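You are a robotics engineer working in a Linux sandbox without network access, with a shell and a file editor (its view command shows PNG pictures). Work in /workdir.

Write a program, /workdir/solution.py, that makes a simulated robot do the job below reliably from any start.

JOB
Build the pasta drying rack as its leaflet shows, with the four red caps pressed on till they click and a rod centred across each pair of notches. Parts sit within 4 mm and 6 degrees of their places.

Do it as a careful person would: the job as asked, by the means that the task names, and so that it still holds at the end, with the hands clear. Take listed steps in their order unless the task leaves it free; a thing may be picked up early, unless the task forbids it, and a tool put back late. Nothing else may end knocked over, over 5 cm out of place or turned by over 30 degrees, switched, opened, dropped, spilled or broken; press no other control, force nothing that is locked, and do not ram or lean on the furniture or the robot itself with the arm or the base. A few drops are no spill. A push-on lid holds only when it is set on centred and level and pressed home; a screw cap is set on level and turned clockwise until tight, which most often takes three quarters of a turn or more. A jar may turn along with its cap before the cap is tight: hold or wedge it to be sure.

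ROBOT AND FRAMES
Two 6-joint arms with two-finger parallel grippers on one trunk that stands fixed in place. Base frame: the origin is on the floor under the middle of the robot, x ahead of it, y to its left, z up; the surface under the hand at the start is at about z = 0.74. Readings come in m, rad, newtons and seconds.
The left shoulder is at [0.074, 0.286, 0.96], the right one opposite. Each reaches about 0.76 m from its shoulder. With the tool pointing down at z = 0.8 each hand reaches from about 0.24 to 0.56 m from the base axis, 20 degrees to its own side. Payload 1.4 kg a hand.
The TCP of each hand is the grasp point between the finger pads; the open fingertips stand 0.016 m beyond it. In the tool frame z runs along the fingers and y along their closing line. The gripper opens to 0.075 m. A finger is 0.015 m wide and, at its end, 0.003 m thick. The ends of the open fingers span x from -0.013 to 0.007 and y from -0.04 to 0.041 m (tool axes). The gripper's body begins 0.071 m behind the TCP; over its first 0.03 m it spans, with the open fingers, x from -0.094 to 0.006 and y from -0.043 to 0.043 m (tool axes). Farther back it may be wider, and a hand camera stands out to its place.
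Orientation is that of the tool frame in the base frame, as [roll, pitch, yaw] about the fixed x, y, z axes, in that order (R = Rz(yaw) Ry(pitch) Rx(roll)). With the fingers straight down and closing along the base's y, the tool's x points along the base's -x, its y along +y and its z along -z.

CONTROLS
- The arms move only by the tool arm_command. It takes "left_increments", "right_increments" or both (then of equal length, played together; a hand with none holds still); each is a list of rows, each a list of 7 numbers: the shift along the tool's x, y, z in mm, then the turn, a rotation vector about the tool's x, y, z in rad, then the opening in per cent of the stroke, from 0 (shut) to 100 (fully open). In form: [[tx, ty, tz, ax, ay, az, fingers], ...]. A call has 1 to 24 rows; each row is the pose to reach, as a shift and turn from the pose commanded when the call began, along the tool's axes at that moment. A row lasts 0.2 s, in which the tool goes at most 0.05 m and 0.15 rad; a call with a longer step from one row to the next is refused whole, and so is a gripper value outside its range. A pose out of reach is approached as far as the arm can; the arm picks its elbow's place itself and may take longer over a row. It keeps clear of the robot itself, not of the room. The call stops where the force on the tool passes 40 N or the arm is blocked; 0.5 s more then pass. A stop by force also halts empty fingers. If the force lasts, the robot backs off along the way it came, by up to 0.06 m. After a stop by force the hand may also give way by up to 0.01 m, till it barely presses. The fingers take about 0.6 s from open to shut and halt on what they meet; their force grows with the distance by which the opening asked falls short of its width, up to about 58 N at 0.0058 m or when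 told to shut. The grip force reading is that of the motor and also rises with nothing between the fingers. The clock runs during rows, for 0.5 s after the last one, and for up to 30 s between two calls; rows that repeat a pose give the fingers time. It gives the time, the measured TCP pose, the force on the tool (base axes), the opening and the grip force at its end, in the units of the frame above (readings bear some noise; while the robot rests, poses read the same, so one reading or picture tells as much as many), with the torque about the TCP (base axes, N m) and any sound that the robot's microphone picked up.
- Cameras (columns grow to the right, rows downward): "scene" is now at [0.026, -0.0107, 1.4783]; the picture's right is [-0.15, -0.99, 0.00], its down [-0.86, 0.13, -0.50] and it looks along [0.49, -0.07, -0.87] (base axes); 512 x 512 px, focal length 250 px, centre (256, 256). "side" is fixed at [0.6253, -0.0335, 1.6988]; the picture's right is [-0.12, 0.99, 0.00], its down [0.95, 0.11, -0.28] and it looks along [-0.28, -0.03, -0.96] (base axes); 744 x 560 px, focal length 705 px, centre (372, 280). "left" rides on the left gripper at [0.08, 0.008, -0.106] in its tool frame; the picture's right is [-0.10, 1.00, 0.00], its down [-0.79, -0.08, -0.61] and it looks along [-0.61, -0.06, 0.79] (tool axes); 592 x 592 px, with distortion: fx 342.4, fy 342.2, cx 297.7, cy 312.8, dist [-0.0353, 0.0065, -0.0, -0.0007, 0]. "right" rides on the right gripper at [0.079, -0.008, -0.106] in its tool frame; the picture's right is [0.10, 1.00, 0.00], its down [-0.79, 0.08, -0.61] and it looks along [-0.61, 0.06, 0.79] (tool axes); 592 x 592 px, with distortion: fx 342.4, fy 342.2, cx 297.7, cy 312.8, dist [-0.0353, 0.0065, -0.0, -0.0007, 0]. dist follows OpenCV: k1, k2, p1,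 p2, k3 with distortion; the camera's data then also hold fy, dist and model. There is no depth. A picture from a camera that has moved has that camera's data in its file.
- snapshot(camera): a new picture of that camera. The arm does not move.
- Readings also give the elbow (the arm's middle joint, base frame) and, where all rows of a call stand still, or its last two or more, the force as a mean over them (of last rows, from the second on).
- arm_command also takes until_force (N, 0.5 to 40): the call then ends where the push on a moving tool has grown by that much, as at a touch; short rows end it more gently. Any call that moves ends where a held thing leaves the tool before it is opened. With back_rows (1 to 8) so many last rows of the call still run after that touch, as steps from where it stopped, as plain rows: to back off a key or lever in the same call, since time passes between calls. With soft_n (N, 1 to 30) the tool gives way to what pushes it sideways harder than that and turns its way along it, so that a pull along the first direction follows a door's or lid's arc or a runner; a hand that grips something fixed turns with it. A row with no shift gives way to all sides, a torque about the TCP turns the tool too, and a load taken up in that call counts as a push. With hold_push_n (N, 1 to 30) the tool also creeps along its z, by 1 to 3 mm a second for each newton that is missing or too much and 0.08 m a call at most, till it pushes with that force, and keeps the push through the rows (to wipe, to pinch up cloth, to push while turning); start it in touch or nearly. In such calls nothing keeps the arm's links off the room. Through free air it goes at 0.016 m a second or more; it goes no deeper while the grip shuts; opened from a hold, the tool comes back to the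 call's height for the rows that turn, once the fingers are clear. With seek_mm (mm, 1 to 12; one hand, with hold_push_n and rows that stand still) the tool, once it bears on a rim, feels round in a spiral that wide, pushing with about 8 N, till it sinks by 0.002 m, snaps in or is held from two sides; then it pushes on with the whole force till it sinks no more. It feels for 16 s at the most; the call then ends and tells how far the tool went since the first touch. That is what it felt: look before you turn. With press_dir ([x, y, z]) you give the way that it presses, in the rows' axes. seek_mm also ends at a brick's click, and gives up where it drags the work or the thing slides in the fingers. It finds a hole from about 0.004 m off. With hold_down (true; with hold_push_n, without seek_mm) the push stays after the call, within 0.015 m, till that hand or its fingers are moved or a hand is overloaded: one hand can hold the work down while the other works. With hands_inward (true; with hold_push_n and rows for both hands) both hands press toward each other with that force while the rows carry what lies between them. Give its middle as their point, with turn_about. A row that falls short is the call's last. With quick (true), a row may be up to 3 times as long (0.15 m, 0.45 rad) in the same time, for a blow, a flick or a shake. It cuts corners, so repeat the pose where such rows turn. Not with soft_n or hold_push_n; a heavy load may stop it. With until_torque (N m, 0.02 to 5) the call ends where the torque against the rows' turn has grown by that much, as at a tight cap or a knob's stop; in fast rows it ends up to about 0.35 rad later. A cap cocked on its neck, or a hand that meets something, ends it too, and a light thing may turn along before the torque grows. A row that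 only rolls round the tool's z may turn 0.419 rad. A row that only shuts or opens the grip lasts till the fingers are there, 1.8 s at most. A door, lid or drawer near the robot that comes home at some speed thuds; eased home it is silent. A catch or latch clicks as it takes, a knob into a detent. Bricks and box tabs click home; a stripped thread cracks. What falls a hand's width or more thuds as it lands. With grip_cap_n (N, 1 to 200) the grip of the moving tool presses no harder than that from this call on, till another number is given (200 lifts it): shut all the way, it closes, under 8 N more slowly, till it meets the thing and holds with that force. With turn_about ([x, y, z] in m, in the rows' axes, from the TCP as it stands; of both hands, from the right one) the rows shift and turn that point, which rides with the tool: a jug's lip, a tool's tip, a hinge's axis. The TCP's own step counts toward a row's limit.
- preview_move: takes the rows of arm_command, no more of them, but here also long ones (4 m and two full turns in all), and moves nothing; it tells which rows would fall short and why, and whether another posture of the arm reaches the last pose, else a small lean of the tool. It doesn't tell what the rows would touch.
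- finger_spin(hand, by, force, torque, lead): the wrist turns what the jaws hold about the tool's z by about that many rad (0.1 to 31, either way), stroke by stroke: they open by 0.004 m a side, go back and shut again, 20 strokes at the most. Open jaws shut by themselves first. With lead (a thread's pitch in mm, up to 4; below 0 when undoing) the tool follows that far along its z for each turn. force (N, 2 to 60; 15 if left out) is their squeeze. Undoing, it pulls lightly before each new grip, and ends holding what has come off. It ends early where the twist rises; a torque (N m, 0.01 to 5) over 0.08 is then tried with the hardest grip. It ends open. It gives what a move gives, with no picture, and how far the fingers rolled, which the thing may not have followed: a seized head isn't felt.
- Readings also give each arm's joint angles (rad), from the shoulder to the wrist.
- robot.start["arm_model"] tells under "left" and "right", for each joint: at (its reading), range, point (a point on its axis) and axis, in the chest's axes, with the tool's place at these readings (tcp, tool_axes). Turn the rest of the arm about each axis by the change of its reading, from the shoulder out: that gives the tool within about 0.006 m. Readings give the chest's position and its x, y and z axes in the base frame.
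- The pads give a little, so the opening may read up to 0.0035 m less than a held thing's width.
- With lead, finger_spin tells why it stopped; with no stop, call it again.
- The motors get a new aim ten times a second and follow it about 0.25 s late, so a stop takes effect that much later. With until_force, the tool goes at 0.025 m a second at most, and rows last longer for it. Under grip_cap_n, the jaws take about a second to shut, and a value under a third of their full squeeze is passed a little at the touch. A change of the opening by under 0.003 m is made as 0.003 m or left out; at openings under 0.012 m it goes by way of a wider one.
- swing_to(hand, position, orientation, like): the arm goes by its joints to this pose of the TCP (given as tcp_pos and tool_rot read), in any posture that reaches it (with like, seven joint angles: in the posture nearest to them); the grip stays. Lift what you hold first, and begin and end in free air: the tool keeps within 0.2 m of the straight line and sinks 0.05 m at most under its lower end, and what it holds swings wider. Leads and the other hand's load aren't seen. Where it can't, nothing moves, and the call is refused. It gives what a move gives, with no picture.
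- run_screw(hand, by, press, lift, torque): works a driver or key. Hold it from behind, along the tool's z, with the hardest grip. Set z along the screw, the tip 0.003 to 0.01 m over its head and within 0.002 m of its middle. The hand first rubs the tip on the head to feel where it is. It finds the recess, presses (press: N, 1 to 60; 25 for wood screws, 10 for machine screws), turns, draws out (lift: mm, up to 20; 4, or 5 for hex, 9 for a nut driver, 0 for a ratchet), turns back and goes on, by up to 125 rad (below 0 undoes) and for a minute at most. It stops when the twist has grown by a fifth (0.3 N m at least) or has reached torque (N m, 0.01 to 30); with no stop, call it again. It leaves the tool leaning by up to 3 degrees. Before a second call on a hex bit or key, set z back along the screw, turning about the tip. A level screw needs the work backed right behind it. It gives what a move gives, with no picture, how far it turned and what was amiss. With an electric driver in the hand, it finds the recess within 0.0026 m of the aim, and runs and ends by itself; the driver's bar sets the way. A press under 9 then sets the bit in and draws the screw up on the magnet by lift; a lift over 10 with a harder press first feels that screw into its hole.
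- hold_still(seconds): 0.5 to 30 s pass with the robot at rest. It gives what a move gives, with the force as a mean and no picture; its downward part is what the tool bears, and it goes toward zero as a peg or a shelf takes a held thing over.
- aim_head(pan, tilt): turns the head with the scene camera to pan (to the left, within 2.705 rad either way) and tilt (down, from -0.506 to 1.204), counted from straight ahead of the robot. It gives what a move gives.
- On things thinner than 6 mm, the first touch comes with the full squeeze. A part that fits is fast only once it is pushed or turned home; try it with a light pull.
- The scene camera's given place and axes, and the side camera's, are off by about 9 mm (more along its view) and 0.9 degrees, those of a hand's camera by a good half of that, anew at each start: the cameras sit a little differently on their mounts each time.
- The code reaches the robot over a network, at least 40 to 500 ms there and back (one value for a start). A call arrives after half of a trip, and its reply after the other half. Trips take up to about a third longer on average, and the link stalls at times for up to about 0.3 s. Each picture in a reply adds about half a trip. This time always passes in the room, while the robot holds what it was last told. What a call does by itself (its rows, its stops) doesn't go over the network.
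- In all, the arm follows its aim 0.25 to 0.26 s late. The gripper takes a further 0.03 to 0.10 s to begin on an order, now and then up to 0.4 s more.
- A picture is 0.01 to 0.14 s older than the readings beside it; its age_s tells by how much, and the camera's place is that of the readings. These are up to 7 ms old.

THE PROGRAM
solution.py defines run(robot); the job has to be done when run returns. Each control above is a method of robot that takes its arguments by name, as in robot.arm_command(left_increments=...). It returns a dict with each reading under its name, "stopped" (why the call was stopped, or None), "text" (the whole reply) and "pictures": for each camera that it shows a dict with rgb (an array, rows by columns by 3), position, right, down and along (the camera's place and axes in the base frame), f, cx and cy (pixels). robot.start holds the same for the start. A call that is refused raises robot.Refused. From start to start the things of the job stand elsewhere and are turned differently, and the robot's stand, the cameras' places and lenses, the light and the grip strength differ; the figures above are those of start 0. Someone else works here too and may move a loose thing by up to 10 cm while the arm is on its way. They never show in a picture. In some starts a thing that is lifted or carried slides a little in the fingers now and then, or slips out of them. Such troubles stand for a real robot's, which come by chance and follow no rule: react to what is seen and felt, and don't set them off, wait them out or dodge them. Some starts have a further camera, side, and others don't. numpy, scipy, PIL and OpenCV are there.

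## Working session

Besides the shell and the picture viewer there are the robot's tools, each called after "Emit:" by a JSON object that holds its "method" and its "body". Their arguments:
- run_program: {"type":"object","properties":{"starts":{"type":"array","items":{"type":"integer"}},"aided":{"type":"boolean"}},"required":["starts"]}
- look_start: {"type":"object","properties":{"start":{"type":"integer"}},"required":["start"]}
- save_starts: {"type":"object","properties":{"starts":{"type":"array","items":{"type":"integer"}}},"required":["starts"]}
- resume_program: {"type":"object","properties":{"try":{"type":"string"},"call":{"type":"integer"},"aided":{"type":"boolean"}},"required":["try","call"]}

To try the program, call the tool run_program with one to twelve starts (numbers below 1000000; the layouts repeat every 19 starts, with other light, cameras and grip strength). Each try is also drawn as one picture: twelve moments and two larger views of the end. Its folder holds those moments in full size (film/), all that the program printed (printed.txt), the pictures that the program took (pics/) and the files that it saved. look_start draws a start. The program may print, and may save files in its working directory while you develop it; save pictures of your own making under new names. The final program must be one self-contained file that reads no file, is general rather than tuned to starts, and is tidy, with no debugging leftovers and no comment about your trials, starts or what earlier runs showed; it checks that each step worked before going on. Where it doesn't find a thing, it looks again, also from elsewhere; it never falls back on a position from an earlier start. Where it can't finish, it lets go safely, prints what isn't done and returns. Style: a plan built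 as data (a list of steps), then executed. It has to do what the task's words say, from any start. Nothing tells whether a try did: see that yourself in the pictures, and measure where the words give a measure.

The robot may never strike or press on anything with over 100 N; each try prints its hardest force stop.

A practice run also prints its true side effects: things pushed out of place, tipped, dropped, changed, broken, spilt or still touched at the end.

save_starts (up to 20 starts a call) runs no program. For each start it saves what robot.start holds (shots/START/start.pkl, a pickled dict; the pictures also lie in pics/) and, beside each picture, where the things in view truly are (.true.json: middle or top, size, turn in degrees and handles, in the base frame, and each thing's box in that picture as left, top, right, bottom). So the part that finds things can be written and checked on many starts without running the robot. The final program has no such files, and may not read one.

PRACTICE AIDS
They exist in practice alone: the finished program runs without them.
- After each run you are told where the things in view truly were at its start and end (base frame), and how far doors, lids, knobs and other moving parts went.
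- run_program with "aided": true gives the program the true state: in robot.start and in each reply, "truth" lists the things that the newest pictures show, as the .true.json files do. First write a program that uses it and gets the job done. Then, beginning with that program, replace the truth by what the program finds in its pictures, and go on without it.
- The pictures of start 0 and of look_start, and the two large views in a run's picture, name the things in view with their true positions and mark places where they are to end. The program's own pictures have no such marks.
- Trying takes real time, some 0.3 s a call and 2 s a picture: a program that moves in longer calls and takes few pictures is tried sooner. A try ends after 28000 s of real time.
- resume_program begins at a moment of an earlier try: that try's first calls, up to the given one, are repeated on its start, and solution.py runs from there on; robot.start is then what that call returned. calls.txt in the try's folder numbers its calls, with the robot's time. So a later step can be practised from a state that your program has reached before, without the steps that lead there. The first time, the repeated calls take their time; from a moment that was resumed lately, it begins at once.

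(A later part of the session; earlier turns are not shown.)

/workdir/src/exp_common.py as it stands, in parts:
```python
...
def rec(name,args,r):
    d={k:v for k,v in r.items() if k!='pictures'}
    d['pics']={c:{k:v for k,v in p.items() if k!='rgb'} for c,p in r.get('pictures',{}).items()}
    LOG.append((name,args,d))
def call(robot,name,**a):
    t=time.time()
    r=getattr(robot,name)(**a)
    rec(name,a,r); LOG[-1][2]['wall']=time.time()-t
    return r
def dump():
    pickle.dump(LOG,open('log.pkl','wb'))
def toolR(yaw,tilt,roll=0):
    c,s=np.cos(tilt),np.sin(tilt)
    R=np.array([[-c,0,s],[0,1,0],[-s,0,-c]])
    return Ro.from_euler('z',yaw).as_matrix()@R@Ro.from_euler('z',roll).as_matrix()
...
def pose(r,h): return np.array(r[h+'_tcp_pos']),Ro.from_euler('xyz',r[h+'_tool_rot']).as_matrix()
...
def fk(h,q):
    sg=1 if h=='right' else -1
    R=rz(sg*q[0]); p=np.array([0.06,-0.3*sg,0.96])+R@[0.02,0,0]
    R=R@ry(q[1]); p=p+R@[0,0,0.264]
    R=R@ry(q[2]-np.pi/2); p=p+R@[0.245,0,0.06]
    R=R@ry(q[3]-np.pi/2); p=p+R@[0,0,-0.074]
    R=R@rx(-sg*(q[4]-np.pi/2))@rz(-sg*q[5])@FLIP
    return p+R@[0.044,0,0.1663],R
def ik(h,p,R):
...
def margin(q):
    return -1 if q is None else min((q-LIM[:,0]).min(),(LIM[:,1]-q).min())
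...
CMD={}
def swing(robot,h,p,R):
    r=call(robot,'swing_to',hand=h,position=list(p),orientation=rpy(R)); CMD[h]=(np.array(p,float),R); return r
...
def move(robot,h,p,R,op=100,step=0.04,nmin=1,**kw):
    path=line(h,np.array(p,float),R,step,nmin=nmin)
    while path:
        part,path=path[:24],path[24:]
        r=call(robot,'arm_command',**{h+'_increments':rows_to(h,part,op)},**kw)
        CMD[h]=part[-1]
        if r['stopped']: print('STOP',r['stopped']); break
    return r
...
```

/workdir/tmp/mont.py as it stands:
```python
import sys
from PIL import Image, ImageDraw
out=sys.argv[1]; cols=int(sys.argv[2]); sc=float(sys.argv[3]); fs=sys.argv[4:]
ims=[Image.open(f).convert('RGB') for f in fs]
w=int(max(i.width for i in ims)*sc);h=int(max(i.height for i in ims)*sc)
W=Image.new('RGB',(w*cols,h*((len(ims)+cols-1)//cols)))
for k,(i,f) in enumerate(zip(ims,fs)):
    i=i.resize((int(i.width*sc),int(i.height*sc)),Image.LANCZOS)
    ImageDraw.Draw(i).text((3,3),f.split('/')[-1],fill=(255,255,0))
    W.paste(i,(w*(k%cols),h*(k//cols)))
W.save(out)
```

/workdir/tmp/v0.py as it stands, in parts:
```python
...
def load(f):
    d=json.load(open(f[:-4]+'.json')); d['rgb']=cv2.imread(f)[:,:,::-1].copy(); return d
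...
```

View /workdir/start0/pics/000_side.png

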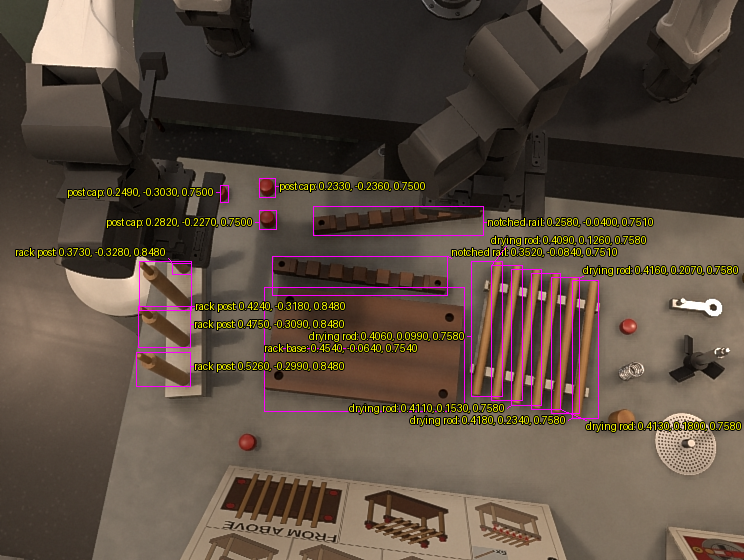

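View /workdir/tmp/leaf.png

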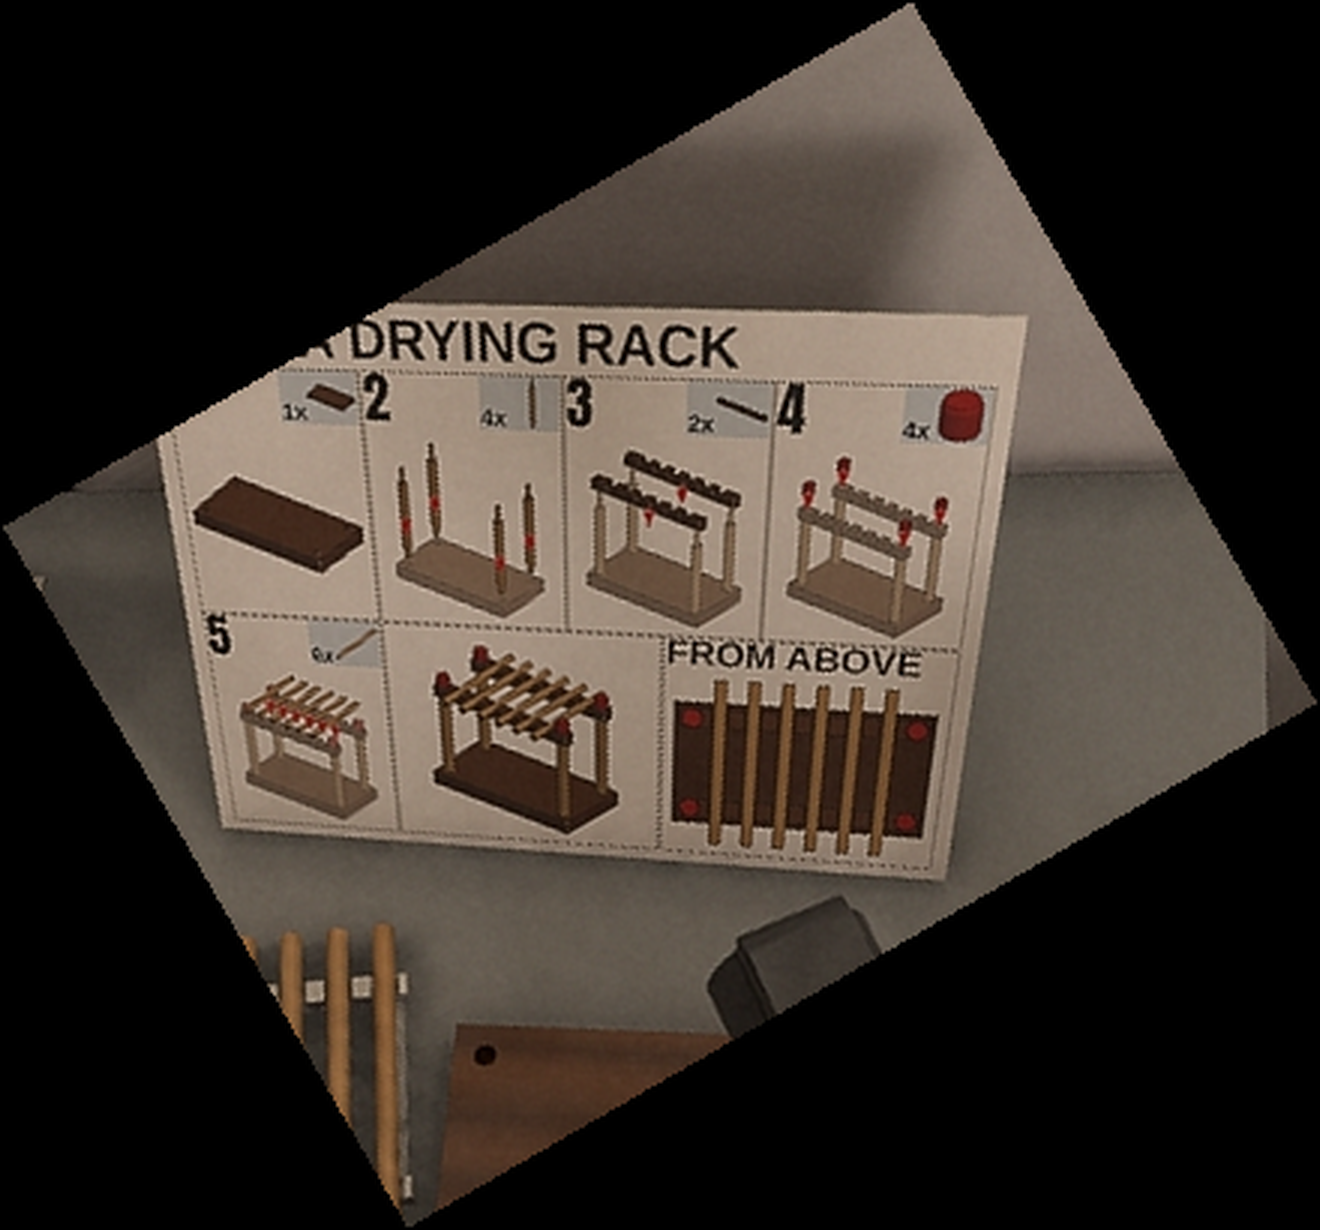

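```bash
cd /workdir; ls runs/004_start3 runs/004_start3/pics | head -40; ls runs/003_start9/pics; python3 tmp/mont.py tmp/m.png 3 0.8 $(ls runs/004_start3/pics/*right.png | sed -n '2p;5p;9p;13p;17p;21p'); cat shots/3/pics/000_scene.true.json | head -60; python3 -c "
import pickle
s=pickle.load(open('shots/3/start.pkl','rb'))
print(s.keys()); print(s['text'][:3000])"
```

```text
runs/004_start3:
calls.txt
film
film.png
log.pkl
pics
printed.txt
solution.py

runs/004_start3/pics:
000_left.json
000_left.png
000_right.json
000_right.png
000_scene.json
000_scene.png
000_side.json
000_side.png
005_scene.json
005_scene.png
007_left.json
007_left.png
009_left.json
009_left.png
012_left.json
012_left.png
014_left.json
014_left.png
016_left.json
016_left.png
019_left.json
019_left.png
021_left.json
021_left.png
023_left.json
023_left.png
026_left.json
026_left.png
028_left.json
028_left.png
000_left.json
000_left.png
000_right.json
000_right.png
000_scene.json
000_scene.png
000_side.json
000_side.png
002_left.json
002_left.png
004_left.json
004_left.png
006_left.json
006_left.png
009_left.json
009_left.png
012_right.json
012_right.png
015_right.json
015_right.png
017_right.json
017_right.png
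078_right.json
078_right.png
{"time_s": 0.0, "things": [{"name": "rack base", "centre": [0.474, -0.029, 0.754], "size": [0.256, 0.14, 0.028], "yaw": -101.0, "tilt": 0, "foot_top_z": [0.74, 0.768], "box": [233, 232, 310, 283]}, {"name": "rack post", "centre": [0.402, -0.215, 0.848], "size": [0.018, 0.018, 0.205], "yaw": -92.0, "tilt": 0, "foot_top_z": [0.746, 0.951], "box": [327, 257, 341, 277]}, {"name": "rack post", "centre": [0.453, -0.217, 0.848], "size": [0.018, 0.018, 0.205], "yaw": -92.0, "tilt": 0, "foot_top_z": [0.746, 0.951], "box": [326, 257, 334, 263]}, {"name": "rack post", "centre": [0.505, -0.219, 0.848], "size": [0.018, 0.018, 0.205], "yaw": -92.0, "tilt": 0, "foot_top_z": [0.746, 0.951]}, {"name": "rack post", "centre": [0.557, -0.221, 0.848], "size": [0.018, 0.018, 0.205], "yaw": -92.0, "tilt": 0, "foot_top_z": [0.746, 0.951]}, {"name": "notched rail", "centre": [0.337, -0.03, 0.751], "size": [0.244, 0.02, 0.022], "yaw": -91.0, "tilt": 0, "foot_top_z": [0.74, 0.762], "box": [236, 287, 312, 298]}, {"name": "notched rail", "centre": [0.272, -0.068, 0.751], "size": [0.244, 0.02, 0.022], "yaw": -86.0, "tilt": 0, "foot_top_z": [0.74, 0.762], "box": [246, 307, 326, 318]}, {"name": "drying rod", "centre": [0.485, 0.284, 0.758], "size": [0.012, 0.19, 0.012], "yaw": -89.0, "tilt": 0, "foot_top_z": [0.752, 0.764], "box": [179, 228, 192, 275]}, {"name": "drying rod", "centre": [0.485, 0.257, 0.758], "size": [0.012, 0.19, 0.012], "yaw": -89.0, "tilt": 0, "foot_top_z": [0.752, 0.764], "box": [187, 228, 199, 275]}, {"name": "drying rod", "centre": [0.485, 0.23, 0.758], "size": [0.012, 0.19, 0.012], "yaw": -89.0, "tilt": 0, "foot_top_z": [0.752, 0.764], "box": [195, 228, 206, 275]}, {"name": "drying rod", "centre": [0.485, 0.203, 0.758], "size": [0.012, 0.19, 0.012], "yaw":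 -89.0, "tilt": 0, "foot_top_z": [0.752, 0.764], "box": [203, 229, 213, 275]}, {"name": "drying rod", "centre": [0.486, 0.176, 0.758], "size": [0.012, 0.19, 0.012], "yaw": -89.0, "tilt": 0, "foot_top_z": [0.752, 0.764], "box": [211, 229, 220, 275]}, {"name": "drying rod", "centre": [0.486, 0.149, 0.758], "size": [0.012, 0.19, 0.012], "yaw": -89.0, "tilt": 0, "foot_top_z": [0.752, 0.764], "box": [219, 229, 228, 276]}, {"name": "post cap", "centre": [0.323, -0.218, 0.75], "size": [0.022, 0.022, 0.021], "yaw": -2.0, "tilt": 0, "foot_top_z": [0.74, 0.761], "box": [328, 295, 336, 303]}, {"name": "post cap", "centre": [0.405, -0.304, 0.75], "size": [0.022, 0.022, 0.021], "yaw": 142.0, "tilt": 0, "foot_top_z": [0.74, 0.761]}, {"name": "post cap", "centre": [0.603, -0.131, 0.75], "size": [0.022, 0.022, 0.021], "yaw": 162.0, "tilt": 0, "foot_top_z": [0.74, 0.761], "box": [297, 225, 304, 232]}]}dict_keys(['stopped', 'text', 'clock', 'left_tcp_pos', 'left_tool_rot', 'left_force', 'left_torque', 'left_opening', 'left_gripper_force', 'left_joint angles', 'left_elbow', 'right_tcp_pos', 'right_tool_rot', 'right_force', 'right_torque', 'right_opening', 'right_gripper_force', 'right_joint angles', 'right_elbow', 'chest position', 'chest axes', 'head pan, tilt', 'pictures', 'arm_model'])
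clock: 0.0
left_tcp_pos: [0.2691, 0.4596, 0.9794]
left_tool_rot: [3.128, -0.002, -3.133]
left_force: [0.7, 0.0, 0.5]
left_torque: [0.02, 0.03, -0.01]
left_opening: 0.0749
left_gripper_force: 0.0
left_joint angles: [-0.557, 0.098, 0.0, 1.726, 1.312, 1.583, -0.548]
left_elbow: [0.099, 0.3239, 1.2228]
right_tcp_pos: [0.2974, -0.1505, 0.9812]
right_tool_rot: [3.126, 0.002, -3.14]
right_force: [-0.7, 0.1, -1.2]
right_torque: [-0.01, -0.01, 0.02]
right_opening: 0.0749
right_gripper_force: 0.0
right_joint angles: [0.482, 0.168, 0.0, 1.639, 1.326, 1.559, 0.48]
right_elbow: [0.1173, -0.2701, 1.22]
chest position: [0.0, -0.0001, 0.9599]
chest axes: [[1.0, 0.0, 0.0], [0.0, 1.0, 0.0], [0.0, 0.0, 1.0]]
head pan, tilt: [0.037, 1.026]
```

View /workdir/tmp/m.png

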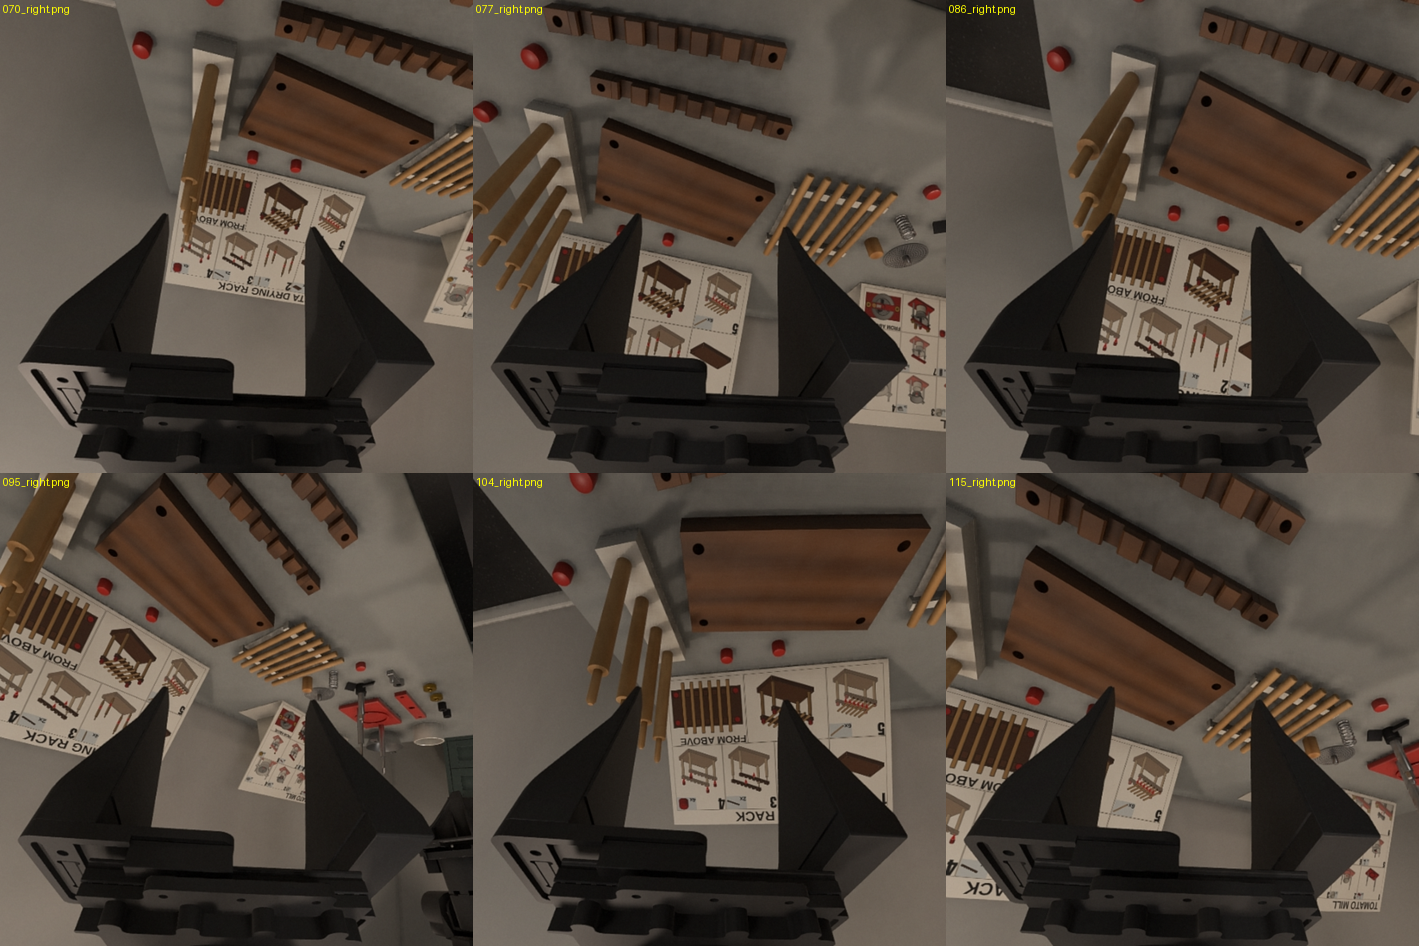

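```bash
cd /workdir; cat tmp/e3.py; cat tmp/cal4.py | head -60; python3 - <<'E'
exec(open('/workdir/src/exp_common.py').read())
L=pickle.load(open('runs/004_start3/log.pkl','rb'))
for n,a,r in L[6:9]: print(n,str(a)[:200]); print(r['text'][:700])
E
```

```text
BAND=np.array([0.005,0.014,0.013,0.011,0.010,0.008])
def jrows(robot,h,qs,op=100,**kw):
    path=[fk(h,q) for q in qs]
    r=call(robot,'arm_command',**{h+'_increments':rows_to(h,path,op)},**kw); CMD[h]=path[-1]; return r
def run(robot):
    rec('start',{},robot.start); h='right'; rng=np.random.default_rng(1)
    p,R=pose(robot.start,'left'); swing(robot,'left',[p[0],p[1],1.02],toolR(0,0.15)); move(robot,'left',[0.25,0.45,1.02],toolR(0,0.15))
    p,R=pose(robot.start,h); swing(robot,h,[p[0],p[1],1.02],toolR(0,0.15))
    move(robot,h,[0.35,-0.05,1.02],toolR(0.4,0.4))
    def rep(tag,r,qt):
        P,Q=pose(r,h); q=ik(h,P,Q); pt,Rt=fk(h,qt); tip=(P+Q@Rt.T@[0,0,-0.14])-(pt+[0,0,-0.14])
        print(tag,np.round((qt-q)*1000,1),np.round((P-pt)*1000,1),np.round(tip*1000,1)); return q
    for p0,R0 in [([0.5,0.0,0.93],toolR(0.55,0.55)),([0.42,-0.12,0.93],toolR(0.4,0.3))]:
        r=move(robot,h,p0,R0); q=ik(h,*pose(r,h))
        for mode in ['d1','d2','d1s','ff']:
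            for k in range(3):
                qt=ik(h,np.array(p0)+rng.normal(0,0.002,3),R0); S=np.array([1,1,-1,1,-1,1])
                if mode=='d1': r=jrows(robot,h,[qt+S*BAND*a*(-1)**i for i,a in enumerate(np.linspace(3.5,0.5,23))]+[qt])
                if mode=='d1s': r=jrows(robot,h,[qt+S*BAND*a*(-1)**i for i,a in enumerate(np.linspace(2.4,0.8,11))]+[qt])
                if mode=='d2': r=jrows(robot,h,[qt+S*BAND*a*(-1)**(i//2) for i,a in enumerate(np.linspace(2.0,0.6,22))]+[qt])
                if mode=='ff':
                    c=qt+np.where(abs(qt-q)>0.001,np.sign(qt-q)*BAND*0.8,0)
                    for it in range(4):
                        r=jrows(robot,h,[c,c]); q0=q; q=rep('  ff%d'%it,r,qt); e=qt-q
                        same=np.sign(e)==np.sign(c-q)
                        c=np.where(abs(e)<0.0008,q+(c-q)*0.6,np.where(same&(abs(c-q)>0.5*BAND),c+e+np.sign(e)*0.0005,qt+np.sign(e)*BAND*0.8))
                    continue
                q=rep(mode,r,qt)
        r=call(robot,'hold_still',seconds=3); rep('still',r,qt)
    dump()
exec(open('/workdir/tmp/v0.py').read())
def objpts(x,y,yaw,z,loc): return np.array(loc)@rz(yaw).T+[x,y,z]
res=pickle.load(open('tmp/cal2.pkl','rb'))
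def chain(h,q):
    sg=1 if h=='right' else -1; P=[];A=[]
    p=np.array([0.06,-0.3*sg,0.96]); P.append(p);A.append(np.array([0,0,sg*1.]))
    R=rz(sg*q[0]); p=p+R@[0.02,0,0]; P.append(p);A.append(R[:,1])
    R=R@ry(q[1]); p=p+R@[0,0,0.264]; P.append(p);A.append(R[:,1])
    R=R@ry(q[2]-np.pi/2); p=p+R@[0.245,0,0.06]; P.append(p);A.append(R[:,1])
    R=R@ry(q[3]-np.pi/2); p=p+R@[0,0,-0.074]; P.append(p);A.append(-sg*R[:,0])
    R=R@rx(-sg*(q[4]-np.pi/2)); P.append(p);A.append(-sg*R[:,2])
    return np.array(P),np.array(A)
def grav(h,q):
    P,A=chain(h,q); p,R=fk(h,q)
    ms=[(1,(P[1]+P[2])/2,1.47),(2,(P[2]+P[3])/2,0.98),(3,P[4],0.47),(4,P[4]+R[:,2]*0.02,0.4),(5,p+R@[-0.03,0,-0.08],0.7)]
    return np.array([sum(A[j]@np.cross(c-P[j],[0,0,-9.81*m]) for k,c,m in ms if k>=j) for j in range(6)])
def prep():
  for run,(obs,v,st) in res.items():
    obs[:]=[o for o in obs if abs(o['rr']).max()<0.25]
    for h in ['left','right']:
        Ms=[]
        for o in obs:
            if o['h']==h:
                p,R=pose(o['read'],h); Ms.append(np.r_[R.T@(o['cam'].p-p),Ro.from_matrix(R.T@o['cam'].R).as_rotvec()])
        M=np.median(Ms,0); mp,mR=M[:3],Ro.from_rotvec(M[3:]).as_matrix()
        for o in obs:
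            if o['h']==h:
                R=o['cam'].R@mR.T; o['q']=ik(h,o['cam'].p-R@mp,R); o['M']=(mp,mR); o['g']=grav(h,o['q'])
                o['dq']=np.sign(o['q']-joints(o['prev'],h)) if h+'_tcp_pos' in o['prev'] else np.zeros(6)
prep();QM=np.array([0.7,0.3,1.4,1.15,1.75,0.5])
def fit(run,use,show=True):
    obs,v,st=res[run]
    T=st['truth']; T=T['things'] if isinstance(T,dict) else T
    O=[t for t in T if t['name'] in('rack base','notched rail')]
    x0=np.array([[*t['centre'][:2],np.radians(t['yaw'])] for t in O])
    def pts(x,hx=0.110,hy=0.052):
        return np.vstack([objpts(*x[0],0.768,[[a*hx,b*hy,0] for a in(-1,1) for b in(-1,1)])]+[objpts(*x[k],0.762,[[-hx,0,0],[hx,0,0]]) for k in(1,2)])
    names=['off','mp','mr','sag','back','bp','br','gain','quad']; n=[6,3,3,6,6,3,3,6,6]; sig=[0.1,0.006,0.01,0.02,0.05,0.02,0.05,0.05,0.05]
    S=np.concatenate([np.full(k,s if a in use else 1e-6) for a,k,s in zip(names,n,sig)]); N=len(S); ix=np.cumsum(n)[:-1]
    def fun(v):
        x=v[:9].reshape(3,3); P=pts(x); r=[]
        for o in obs:
            h=o['h']; off,mp,mr,sag,back,bp,br,gs,qd=np.split(v[9+N*(h=='right'):][:N],ix)
            p,R=fk(h,o['q']+off+sag*o['g']+back*o['dq']+gs*(o['q']-QM)+qd*(o['q']-QM)**2)
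            B=Ro.from_rotvec(br).as_matrix(); o0=np.array([0.06,0.3 if h=='left' else -0.3,0.92]); p=o0+bp+B@(p-o0); R=B@R
            r.append(((o['cam'].proj(P[o['m']],p+R@(o['M'][0]+mp),R@Ro.from_rotvec(mr).as_matrix()@o['M'][1])-o['uv'])/0.3).ravel())
        return np.concatenate([*r,((x-x0)/[0.0003,0.0003,0.005]).ravel(),v[9:]/np.r_[S,S]])
    x,r,H=gn(fun,np.r_[x0.ravel(),np.zeros(2*N)],iters=4); sd=np.sqrt(np.diag(np.linalg.inv(H)))
    print(run,use,'rms px',round(0.3*np.sqrt(np.mean(r[:-9-2*N]**2)),3))
    if show:
      for k in range(2):
        print('   ',*[f"{a} {np.round(b*1000,1)}" for a,b in zip(names,np.split(x[9+N*k:][:N],ix)) if a in use])
    return x

if __name__=='__main__':
  for use in [['off','mp','mr','back','gain'],['off','mp','mr','back','gain','quad'],['off','mp','mr','back','gain','quad','sag','bp','br']]:
    for run in res: fit(run,use)
arm_command {'left_increments': [[np.float64(-9.05862995203323), np.float64(-36.826051759763224), np.float64(0.22360157475968362), np.float64(0.0031653528713630444), np.float64(-0.011269445280772452), np.float64(
clock: 7.9
left_tcp_pos: [0.3498, 0.0455, 1.034]
left_tool_rot: [3.124, 0.274, 2.861]
left_force: [-4.9, 4.9, -3.9]
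left_torque: [-0.06, -0.06, -0.06]
left_opening: 0.0749
left_gripper_force: 0.0
left_joint angles: [0.731, 0.414, 0.0, 1.091, 1.396, 1.705, 0.436]
left_elbow: [0.1539, 0.216, 1.202]
right_tcp_pos: [0.2507, -0.4996, 1.0204]
right_tool_rot: [-3.128, 0.147, 3.138]
right_force: [-0.7, 2.6, -1.9]
right_torque: [-0.07, 0.05, -0.01]
right_opening: 0.0749
right_gripper_force: 0.2
right_joint angles: [-0.754, 0.04, 0.0, 1.607, 1.377, 1.482, -0.744]
right_elbow: [0.0822, -0.321, 1.224]
left joints allow a turn about the tool's z of: [2.618, -1.571]
chest position: [0.0, -0.0001, 0.9599]

snapshot {'camera': 'left'}
taken
arm_command {'left_increments': [[np.float64(8.26039690983275), np.float64(20.922341924019698), np.float64(0.5563692307788058), np.float64(0.0339765386517985), np.float64(-0.08367545638608502), np.float64(0.02317
clock: 9.6
left_tcp_pos: [0.3432, 0.1325, 1.0223]
left_tool_rot: [-3.07, 0.6, 2.772]
left_force: [4.4, -2.2, 3.1]
left_torque: [0.03, 0.1, 0.06]
left_opening: 0.0749
left_gripper_force: 0.1
left_joint angles: [0.525, -0.162, 0.0, 1.876, 0.824, 1.587, 0.127]
left_elbow: [0.0401, 0.311, 1.2211]
right_tcp_pos: [0.2508, -0.4996, 1.0204]
right_tool_rot: [-3.128, 0.147, 3.138]
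right_force: [-0.7, 1.8, -1.4]
right_torque: [-0.06, 0.02, -0.05]
right_opening: 0.0749
right_gripper_force: 0.0
right_joint angles: [-0.754, 0.04, 0.0, 1.607, 1.377, 1.482, -0.744]
right_elbow: [0.0822, -0.321, 1.224]
left joints allow a turn about the tool's z of: [2.269, -1.92]
chest position: [0.0, -0.0001, 0.9599]
chest
```

```bash
cd /workdir; cat > tmp/k1.py <<'E'
exec(open('/workdir/src/exp_common.py').read())
def jac(h,q):
    p,R=fk(h,q); J=[]
    for e in np.eye(6):
        p2,R2=fk(h,q+1e-6*e); J.append(np.r_[p2-p,Ro.from_matrix(R2@R.T).as_rotvec()]/1e-6)
    return np.array(J).T
D=[]
for run in ['004_start0','004_start3','004_start8','004_start19','005_start3']:
    L=pickle.load(open(f'runs/{run}/log.pkl','rb')); C={}
    for n,a,r in L:
        if n=='swing_to': C[a['hand']]=(np.array(a['position']),Ro.from_euler('xyz',a['orientation']).as_matrix())
        if n=='arm_command':
            for h in['left','right']:
                if h+'_increments' in a:
                    w=np.array(a[h+'_increments'][-1],float); p,R=C[h]; C[h]=(p+R@w[:3]/1000,R@Ro.from_rotvec(w[3:6]).as_matrix())
                    q=ik(h,*pose(r,h)); qc=ik(h,*C[h])
                    if q is None or qc is None or margin(qc)<0.02: continue
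                    D.append((run,h,qc-q,-jac(h,q).T@np.r_[r[h+'_force'],r[h+'_torque']]))
for run in sorted({d[0] for d in D}):
  for h in['left','right']:
    S=[d for d in D if d[0]==run and d[1]==h]
    if len(S)<8: continue
    E=np.array([d[2] for d in S]); T=np.array([d[3] for d in S])
    k=[np.polyfit(E[:,j],T[:,j],1) for j in range(6)]
    print(run,h,len(S),'K',np.round([a[0] for a in k],1),'off',np.round([a[1] for a in k],2),'res',np.round([np.std(T[:,j]-np.polyval(k[j],E[:,j])) for j in range(6)],2),'lag',np.round(np.percentile(E,15,axis=0)*1000,1),np.round(np.percentile(E,85,axis=0)*1000,1))
E
python3 tmp/k1.py; tail -60 runs/005_start3/printed.txt | cut -c1-130 | head -50
```

```text
004_start0 left 30 K [ 21.6 -39.7 118.2 -34.1  -0.2   7.6] off [-0.01 -0.11  0.13 -0.13  0.02  0.01] res [0.23 0.39 0.78 1.13 0.09 0.15] lag [ -4.9 -15.5 -14.5 -10.7 -11.2  -8.7] [ 4.  13.1 10.9 12.2 10.   9.5]
004_start0 right 30 K [ 40.8 -24.5  77.9 -31.8  -3.5  10. ] off [ 0.1  -0.09 -0.09 -0.24 -0.02  0.01] res [0.27 0.41 0.83 0.82 0.11 0.11] lag [ -4.7 -12.2 -17.2 -10.8  -8.9  -7.2] [ 2.6 16.1  8.1 14.   9.3  8.4]
004_start19 left 30 K [ 20.2 -34.6  80.  -30.8   0.4   5. ] off [ 0.07 -0.29 -0.17 -0.31 -0.01  0.04] res [0.32 0.5  1.19 1.18 0.12 0.15] lag [ -6.5 -14.1 -18.9  -9.3 -15.1 -10.7] [ 4.6 14.8 10.1 10.8 13.1 10.3]
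004_start19 right 30 K [  7.8 -26.7  97.4 -47.1   0.7   5.8] off [-0.02 -0.18 -0.2  -0.32  0.01  0.03] res [0.3  0.45 0.8  0.94 0.1  0.15] lag [ -3.8 -12.3 -15.7  -6.8  -7.6  -6.9] [ 4.1 18.  10.9 11.5  8.1 10.1]
004_start3 left 30 K [ 27.3 -39.2  84.9 -38.2  -4.3   6. ] off [-0.03 -0.21  0.18 -0.05  0.01  0.02] res [0.29 0.45 1.2  1.16 0.11 0.12] lag [ -5.9 -13.  -20.6  -5.9 -10.4 -10.3] [ 5.7 16.1 10.  15.   9.2 10.5]
004_start3 right 30 K [ 39.3 -23.3  80.  -30.3   0.9   3.6] off [ 0.06 -0.16  0.08 -0.16 -0.01  0.01] res [0.33 0.6  1.1  1.02 0.15 0.12] lag [ -4.8 -12.1 -18.6  -9.6 -13.1 -10.4] [ 5.7 17.1  9.8 13.  11.3 11.4]
004_start8 left 28 K [ 1.3 -3.   2.8 -7.1  0.8 -0.1] off [ 0.1  -0.36 -0.47 -0.29 -0.02  0.02] res [0.36 0.84 1.71 1.29 0.12 0.15] lag [ -37.7  -12.4 -200.   -10.3  -11.6  -39.7] [  5.6 115.6  11.8  93.7  11.2   5.7]
004_start8 right 30 K [  9.5 -39.6  97.8 -31.6  -0.1   4.9] off [-0.   -0.28 -0.13 -0.22  0.01  0.  ] res [0.26 0.37 1.1  1.08 0.12 0.13] lag [ -4.8 -13.7 -16.3 -10.6  -8.8  -8. ] [ 4.9 12.7  7.3 15.  10.8  8.5]
005_start3 right 45 K [ 23.5 -17.5  77.   18.2  -6.9   1.7] off [-0.06 -0.22  0.19 -0.23  0.01 -0.01] res [0.28 0.52 0.96 0.86 0.1  0.05] lag [ -2.9 -12.  -14.   -4.5  -6.8  -4.6] [ 2.9 12.   1.7  9.2  3.4  4.2]
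d1 [ 1.6 -4.5 -0.9  0.4  1.5  2.6] [ 0.2 -0.7 -2.6] [-0.4 -1.2 -2.6]
d1 [ 2.  -6.6 -2.4  0.2  2.9  2.8] [-0.2 -1.  -4.2] [-1.3 -1.6 -4.2]
d1 [ 0.  -2.6 -2.4 -0.   0.1  0.4] [-0.5 -0.4 -2.1] [-1.1 -0.8 -2.1]
d2 [  2.5   4.4 -13.3   9.    2.1  -0.8] [-0.2 -1.3 -1.5] [-0.3 -1.  -1.5]
d2 [ 0.5 -3.8  5.6 -7.8 -0.3 -0.1] [-0.3 -0.6 -0.7] [-1.  -1.1 -0.7]
d2 [-1.1  0.7 -3.6  4.8 -1.3 -1.2] [ 0.   0.5 -0.4] [ 0.3  0.6 -0.4]
d1s [ 2.3 -4.   2.3 -3.3  1.2 -1.1] [ 0.3 -1.  -1.5] [-0.4 -1.2 -1.5]
d1s [ 1.3 -1.8 -8.9  3.7  1.4  0.5] [-0.7 -1.1 -3.6] [-1.6 -1.5 -3.6]
d1s [-0.3 -4.7 -2.4 -2.  -2.6 -2.5] [-0.9 -0.8 -3.4] [-1.9 -1.6 -3.3]
  ff0 [ -2.4  11.8 -13.2  10.4   0.8  -0.4] [-1.1  1.   2.5] [-0.1  1.8  2.5]
  ff1 [  3.2  -7.1   8.2 -10.    2.4   0.4] [ 0.2 -1.4 -1.7] [-0.9 -1.9 -1.7]
  ff2 [-2.3 -4.5 -0.9  5.2 -4.  -0.6] [ 0.3  1.  -2.1] [ 0.6  0.6 -2.1]
  ff3 [ 3.  -4.  -0.5 -0.5  0.6 -0.5] [ 0.5 -1.4 -2.2] [-0.1 -1.7 -2.2]
  ff0 [-1.8  7.3 -7.7  0.4 -0.6  1.6] [-1.6 -0.2  1.2] [-1.5 -0.3  1.2]
  ff1 [ 1.  -2.7  5.6 -2.9 -0.9 -2.1] [ 0.8 -0.2  0.3] [ 0.7 -0.1  0.3]
  ff2 [-0.  -0.6 -8.1  4.8  2.6  2.9] [-0.8 -0.2 -2.6] [-1.3 -0.4 -2.6]
  ff3 [-3.3 -0.2  0.4 -2.4 -3.3  0.2] [-1.   0.7 -0.1] [-1.   0.2 -0.1]
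  ff0 [ 1.1  6.5 -5.7 -0.8  2.4 -2. ] [-1.  -0.8  1.4] [-1.2 -0.4  1.4]
  ff1 [-1.8 -2.4 -2.1  0.5 -2.   2.2] [-0.7  0.2 -1.9] [-0.9 -0.5 -1.9]
  ff2 [ 3.1 -1.1  1.5  1.7  1.3 -3.6] [ 1.3 -0.7  0.1] [ 1.3 -0.2  0.1]
  ff3 [ -1.3   1.6 -11.8   3.3  -0.1   1.8] [-1.9 -0.6 -2.9] [-2.6 -1.3 -2.9]
still [ -1.4   2.  -12.5   3.5  -0.1   1.7] [-2.  -0.6 -2.9] [-2.7 -1.3 -2.9]
d1 [ 0.7  3.3 -5.4  1.2  1.1 -1.6] [-1.  -0.5 -0.2] [-1.2 -0.4 -0.2]
d1 [ 0.3 -2.8 -1.6 -0.5  1.4  1.7] [-0.6 -0.2 -1.5] [-1.3 -0.4 -1.5]
d1 [-1.4 -2.5  2.8 -5.3  0.9  0.1] [-0.9  0.4 -0.3] [-1.5  0.2 -0.3]
d2 [-2.8 -2.8  1.6 -2.  -2.9 -5.1] [-0.5  0.7 -0.7] [-0.8  0.4 -0.7]
d2 [-0.5 -5.7 -2.3  0.1  1.4  0.9] [-0.9  0.  -2.8] [-1.9 -0.3 -2.8]
d2 [-0.5 -1.9 -6.1  0.9 -1.1 -0.1] [-1.4 -0.7 -2.4] [-2.2 -1.2 -2.4]
d1s [-3.3 -0.9 -7.2  1.  -1.4 -0.8] [-2.1  0.2 -2.3] [-2.9 -0.3 -2.3]
d1s [ 1.  -4.4 -3.   5.3 -2.3  0.6] [ 0.6 -0.6 -2.4] [ 0.5 -1.  -2.4]
d1s [ 1.8 -0.3 -8.9  5.2  1.2  1.3] [-0.8 -1.  -2.4] [-1.4 -1.2 -2.4]
  ff0 [ 1.2 -4.5 -1.1  4.6  1.3 -1.1] [ 0.7  0.1 -1.9] [ 0.5  0.2 -1.9]
  ff1 [-1.4 -2.2  1.7 -4.7 -2.3  3. ] [-0.7 -0.3 -0.5] [-1.1 -1.  -0.5]
  ff2 [ 2.1  4.6 -8.6 10.  -0.8  0.7] [ 0.6 -0.8 -0.4] [ 1.4 -0.5 -0.4]
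  ff3 [-0.9  1.5 -3.6  2.1  0.6  0.6] [-0.6  0.2 -0.4] [-0.6  0.3 -0.4]
  ff0 [ 1.2 -0.6  1.5  1.1 -1.8 -0.1] [ 0.9 -0.4  0.2] [ 1.3 -0.5  0.2]
  ff1 [-2.5  1.2 -3.5 -2.7 -0.4 -1. ] [-1.9  0.2 -0.6] [-2.5 -0.1 -0.6]
  ff2 [ 0.8  0.4  0.8  0.8 -0.4  4.2] [ 0.6 -0.3  0.4] [ 1.  -0.4  0.4]
  ff3 [-0.2 -0.4 -8.8  6.  -1.3 -3.5] [-0.9 -0.4 -2.4] [-1.2 -0.6 -2.4]
  ff0 [-1.5  0.8 -2.7 -5.   0.5  1.9] [-2.  -0.3 -0.6] [-2.9 -0.8 -0.6]
  ff1 [ 2.8  0.8 -0.4  6.7  0.9 -0.5] [ 1.8 -0.1  0.4] [2.6 0.4 0.4]
  ff2 [-1.6  0.2 -0.9 -4.7 -5.8 -2. ] [-1.1 -0.8 -0.3] [-1.5 -1.8 -0.3]
  ff3 [ 2.1 -0.2  0.4 -0.9  4.1  1.6] [-0.  -0.2 -0. ] [-0.3  0.1 -0. ]
still [ 2.  -0.1  0.9 -0.5  4.1  1.6] [ 0.2 -0.1  0.2] [0.  0.3 0.2]
```

```bash
cd /workdir; cat > tmp/e4.py <<'E'
def show(tag,r,h='right'):
    p,R=pose(r,h); q=ik(h,p,R); qc=ik(h,*CMD[h])
    print(tag,r['clock'],'p',p,'cmd-p',np.round((CMD[h][0]-p)*1000,1),'dq',np.round((qc-q)*1000),'F',r[h+'_force'],'T',r[h+'_torque'],r['stopped'])
def run(robot):
    rec('start',{},robot.start); h='right'
    p,R=pose(robot.start,'left'); swing(robot,'left',[p[0],p[1],1.02],toolR(0,0.15)); move(robot,'left',[0.25,0.45,1.02],toolR(0,0.15))
    p,R=pose(robot.start,h); swing(robot,h,[p[0],p[1],1.02],toolR(0,0.15))
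    for tilt in (0.15,0.6):
        R=toolR(0.55,tilt); P=np.array([0.474,-0.029,0])
        move(robot,h,P+[0,0,1.0],R,op=0); r=move(robot,h,P+[0,0,0.82],R,op=0); show('hover',r)
        r=move(robot,h,P+[0,0,0.74],R,op=0,step=0.004,until_force=5); show('touch',r); print(r['text'][:200],'...',r['text'][-400:])
        pt,Rt=pose(r,h)
        r=call(robot,'arm_command',right_increments=[[0,0,0,0,0,0,0]]*3); show('zero',r)
        r=call(robot,'arm_command',right_increments=[[*(Rt.T@[0,0,30]),0,0,0,0]]); show('up30',r); print('rel',np.round((pose(r,h)[0]-pt)*1000,1))
        swing(robot,h,P+[0,0,pt[2]+0.02],R)
        for d in range(0,70,6):
            r=move(robot,h,P+[0,0,pt[2]-d/1000],R,op=0); show('d%d'%d,r)
            if r['stopped'] or r['right_force'][2]>28: break
        swing(robot,h,P+[0,0,pt[2]+0.03],R); r=move(robot,h,P+[0,0,pt[2]+0.003],R,op=0); show('near',r)
        r=call(robot,'arm_command',right_increments=[[0,0,0,0,0,0,0]]*12,hold_push_n=20,press_dir=list(R.T@[0,0,-1.])); show('push',r); print(r['text'][:200],'...',r['text'][-400:]); call(robot,'snapshot',camera='right')
        pt,Rt=pose(r,h)
        r=call(robot,'arm_command',right_increments=[[0,0,0,0,0,0,0]]*3); show('zero',r)
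        r=call(robot,'arm_command',right_increments=[[*(Rt.T@[0,0,30]),0,0,0,0]]); show('up30',r); print('rel',np.round((pose(r,h)[0]-pt)*1000,1))
        swing(robot,h,P+[0,0,0.9],R)
    move(robot,h,[0.42,-0.08,0.88],toolR(0.5,0.0),op=100)
    move(robot,'left',[0.33,0.13,1.02],toolR(-1.05,0.95))
    for yaw,tilt in [(0.5,0),(1.3,0),(-0.3,0),(0.5,0.6)]:
        move(robot,h,[0.42,-0.08,0.88],toolR(yaw,tilt)); call(robot,'snapshot',camera='left'); call(robot,'snapshot',camera='side')
    dump()
E
cat src/exp_common.py tmp/e4.py > solution.py
```

```text
(no output)
```

Emit:
{"method": "run_program", "body": {"starts": [3]}}

```text
start 3: the program ran to its end; ended at 72 s after 67 calls; force stops 0; side effects: none; picture: runs/006_start3/film.png
truly, at the start (base frame, m): rack base middle [0.474, -0.029, 0.754], turned -101.0 degrees; rack post middle [0.402, -0.215, 0.848], turned -92.0 degrees; rack post middle [0.453, -0.217, 0.848], turned -92.0 degrees; rack post middle [0.505, -0.219, 0.848], turned -92.0 degrees; rack post middle [0.557, -0.221, 0.848], turned -92.0 degrees; notched rail middle [0.337, -0.03, 0.751], turned -91.0 degrees; notched rail middle [0.272, -0.068, 0.751], turned -86.0 degrees; drying rod middle [0.485, 0.284, 0.758], turned -89.0 degrees; drying rod middle [0.485, 0.257, 0.758], turned -89.0 degrees; drying rod middle [0.485, 0.23, 0.758], turned -89.0 degrees; drying rod middle [0.485, 0.203, 0.758], turned -89.0 degrees; drying rod middle [0.486, 0.176, 0.758], turned -89.0 degrees; drying rod middle [0.486, 0.149, 0.758], turned -89.0 degrees; post cap middle [0.323, -0.218, 0.75], turned -2.0 degrees; post cap middle [0.405, -0.304, 0.75], turned 142.0 degrees; post cap middle [0.603, -0.131, 0.75],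 turned 162.0 degrees
truly, at the end (base frame, m): rack base middle [0.507, -0.008, 0.754], turned -101.0 degrees; rack post middle [0.402, -0.215, 0.848], turned -92.0 degrees; rack post middle [0.453, -0.217, 0.848], turned -92.0 degrees; rack post middle [0.505, -0.219, 0.848], turned -92.0 degrees; rack post middle [0.557, -0.221, 0.848], turned -92.0 degrees; notched rail middle [0.337, -0.03, 0.751], turned -91.0 degrees; notched rail middle [0.272, -0.068, 0.751], turned -86.0 degrees; drying rod middle [0.485, 0.284, 0.758], turned -89.0 degrees; drying rod middle [0.485, 0.257, 0.758], turned -89.0 degrees; drying rod middle [0.485, 0.23, 0.758], turned -89.0 degrees; drying rod middle [0.485, 0.203, 0.758], turned -89.0 degrees; drying rod middle [0.486, 0.176, 0.758], turned -89.0 degrees; drying rod middle [0.486, 0.149, 0.758], turned -89.0 degrees; post cap middle [0.323, -0.218, 0.75], turned -2.0 degrees; post cap middle [0.405, -0.304, 0.75], turned 142.0 degrees; post cap middle [0.603, -0.131, 0.75], turned 162.0 degrees
, -0.04] None
d18 42.5 p [ 0.4797 -0.0256  0.7866] cmd-p [ -5.7  -3.4 -16.8] dq [  1.  29.  17. -23.   2.  -4.] F [-2.5, -2.9, 5.0] T [-0.01, 0.05, -0.01] None
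d24 43.3 p [ 0.4832 -0.0234  0.7863] cmd-p [ -9.2  -5.6 -22.5] dq [  2.  38.  19. -17.   1.  -5.] F [-2.5, -1.0, 7.2] T [-0.08, 0.12, -0.04] None
d30 44.1 p [ 0.4861 -0.0208  0.7859] cmd-p [-12.1  -8.2 -28.1] dq [  0.  47.  21. -10.  -0.  -5.] F [-3.7, -2.7, 9.9] T [-0.02, 0.07, -0.01] None
d36 44.9 p [ 0.4899 -0.019   0.7859] cmd-p [-15.9 -10.  -34.1] dq [ 2. 57. 21. -2.  2. -4.] F [-2.7, -1.7, 8.0] T [0.0, 0.14, -0.05] None
d42 45.7 p [ 0.4939 -0.0159  0.7853] cmd-p [-19.9 -13.1 -39.5] dq [ 0. 64. 24. 10. -0. -6.] F [-3.3, -3.3, 9.7] T [-0.02, 0.06, -0.02] None
d48 46.5 p [ 0.4994 -0.0128  0.7849] cmd-p [-25.4 -16.2 -45.1] dq [ 2. 70. 22. 36.  1. -4.] F [-4.1, -3.3, 11.4] T [-0.02, 0.01, -0.03] None
d54 47.3 p [ 0.5043 -0.0098  0.7847] cmd-p [-30.3 -19.2 -50.9] dq [ 2. 76. 22. 55.  1. -3.] F [-6.7, -4.6, 12.9] T [-0.03, 0.04, -0.01] None
d60 48.2 p [ 0.5105 -0.0053  0.7842] cmd-p [-36.5 -23.7 -56.4] dq [ 1. 76. 36. 67. -0. -4.] F [-5.7, -3.4, 12.8] T [0.02, 0.03, -0.02] None
d66 49.0 p [ 0.512  -0.0035  0.784 ] cmd-p [-38.  -25.5 -62.2] dq [ 0. 88. 32. 71.  3. -3.] F [-5.6, -3.4, 15.8] T [-0.04, 0.06, -0.02] None
near 50.8 p [ 0.4802 -0.0257  0.804 ] cmd-p [ -6.2  -3.3 -13.2] dq [  2.  18.  20. -15.   1.  -2.] F [-2.4, -1.0, 1.7] T [0.0, 0.02, -0.01] None
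push 53.8 p [ 0.5065 -0.0085  0.7845] cmd-p [-32.5 -20.5   6.3] dq [  2. -69.   4. 229.   1.  -4.] F [-8.0, -5.0, 13.9] T [-0.01, 0.0, -0.04] None
clock: 53.8
left_tcp_pos: [0.255, 0.4541, 1.0193]
left_tool_rot: [3.124, 0.155, 3.141]
left_force: [-0.8, -1.6, 0.4]
left_mean force: [0.02, -0.27, -0.26]
left_torque: [0.03, 0.01, 0.0]
left_opening:  ... ht_torque: [-0.01, 0.0, -0.04]
right_opening: 0.0
right_gripper_force: 39.6
right_joint angles: [0.581, 0.773, 0.0, 1.728, -0.122, 1.588, 0.031]
right_elbow: [0.2309, -0.1881, 1.1491]
right joints allow a turn about the tool's z of: [2.094, -2.094]
chest position: [-0.0003, -0.0002, 0.9599]
chest axes: [[1.0, 0.0, 0.0003], [0.0, 1.0, 0.0001], [-0.0003, -0.0001, 1.0]]
head pan, tilt: [0.037, 1.026]
zero 55.2 p [ 0.506  -0.0078  0.7846] cmd-p [-32.  -21.2   6.2] dq [ -0. -69.   4. 228.  -1.  -4.] F [-6.7, -3.8, 12.7] T [0.04, 0.0, 0.02] None
up30 56.0 p [ 0.504  -0.0083  0.7866] cmd-p [-30.  -20.7   4.2] dq [ -1. -66.  26. 177.  -1.  -4.] F [0.5, 0.7, 2.6] T [0.06, -0.1, 0.01] None
rel [-2.5  0.2  2.1]
```

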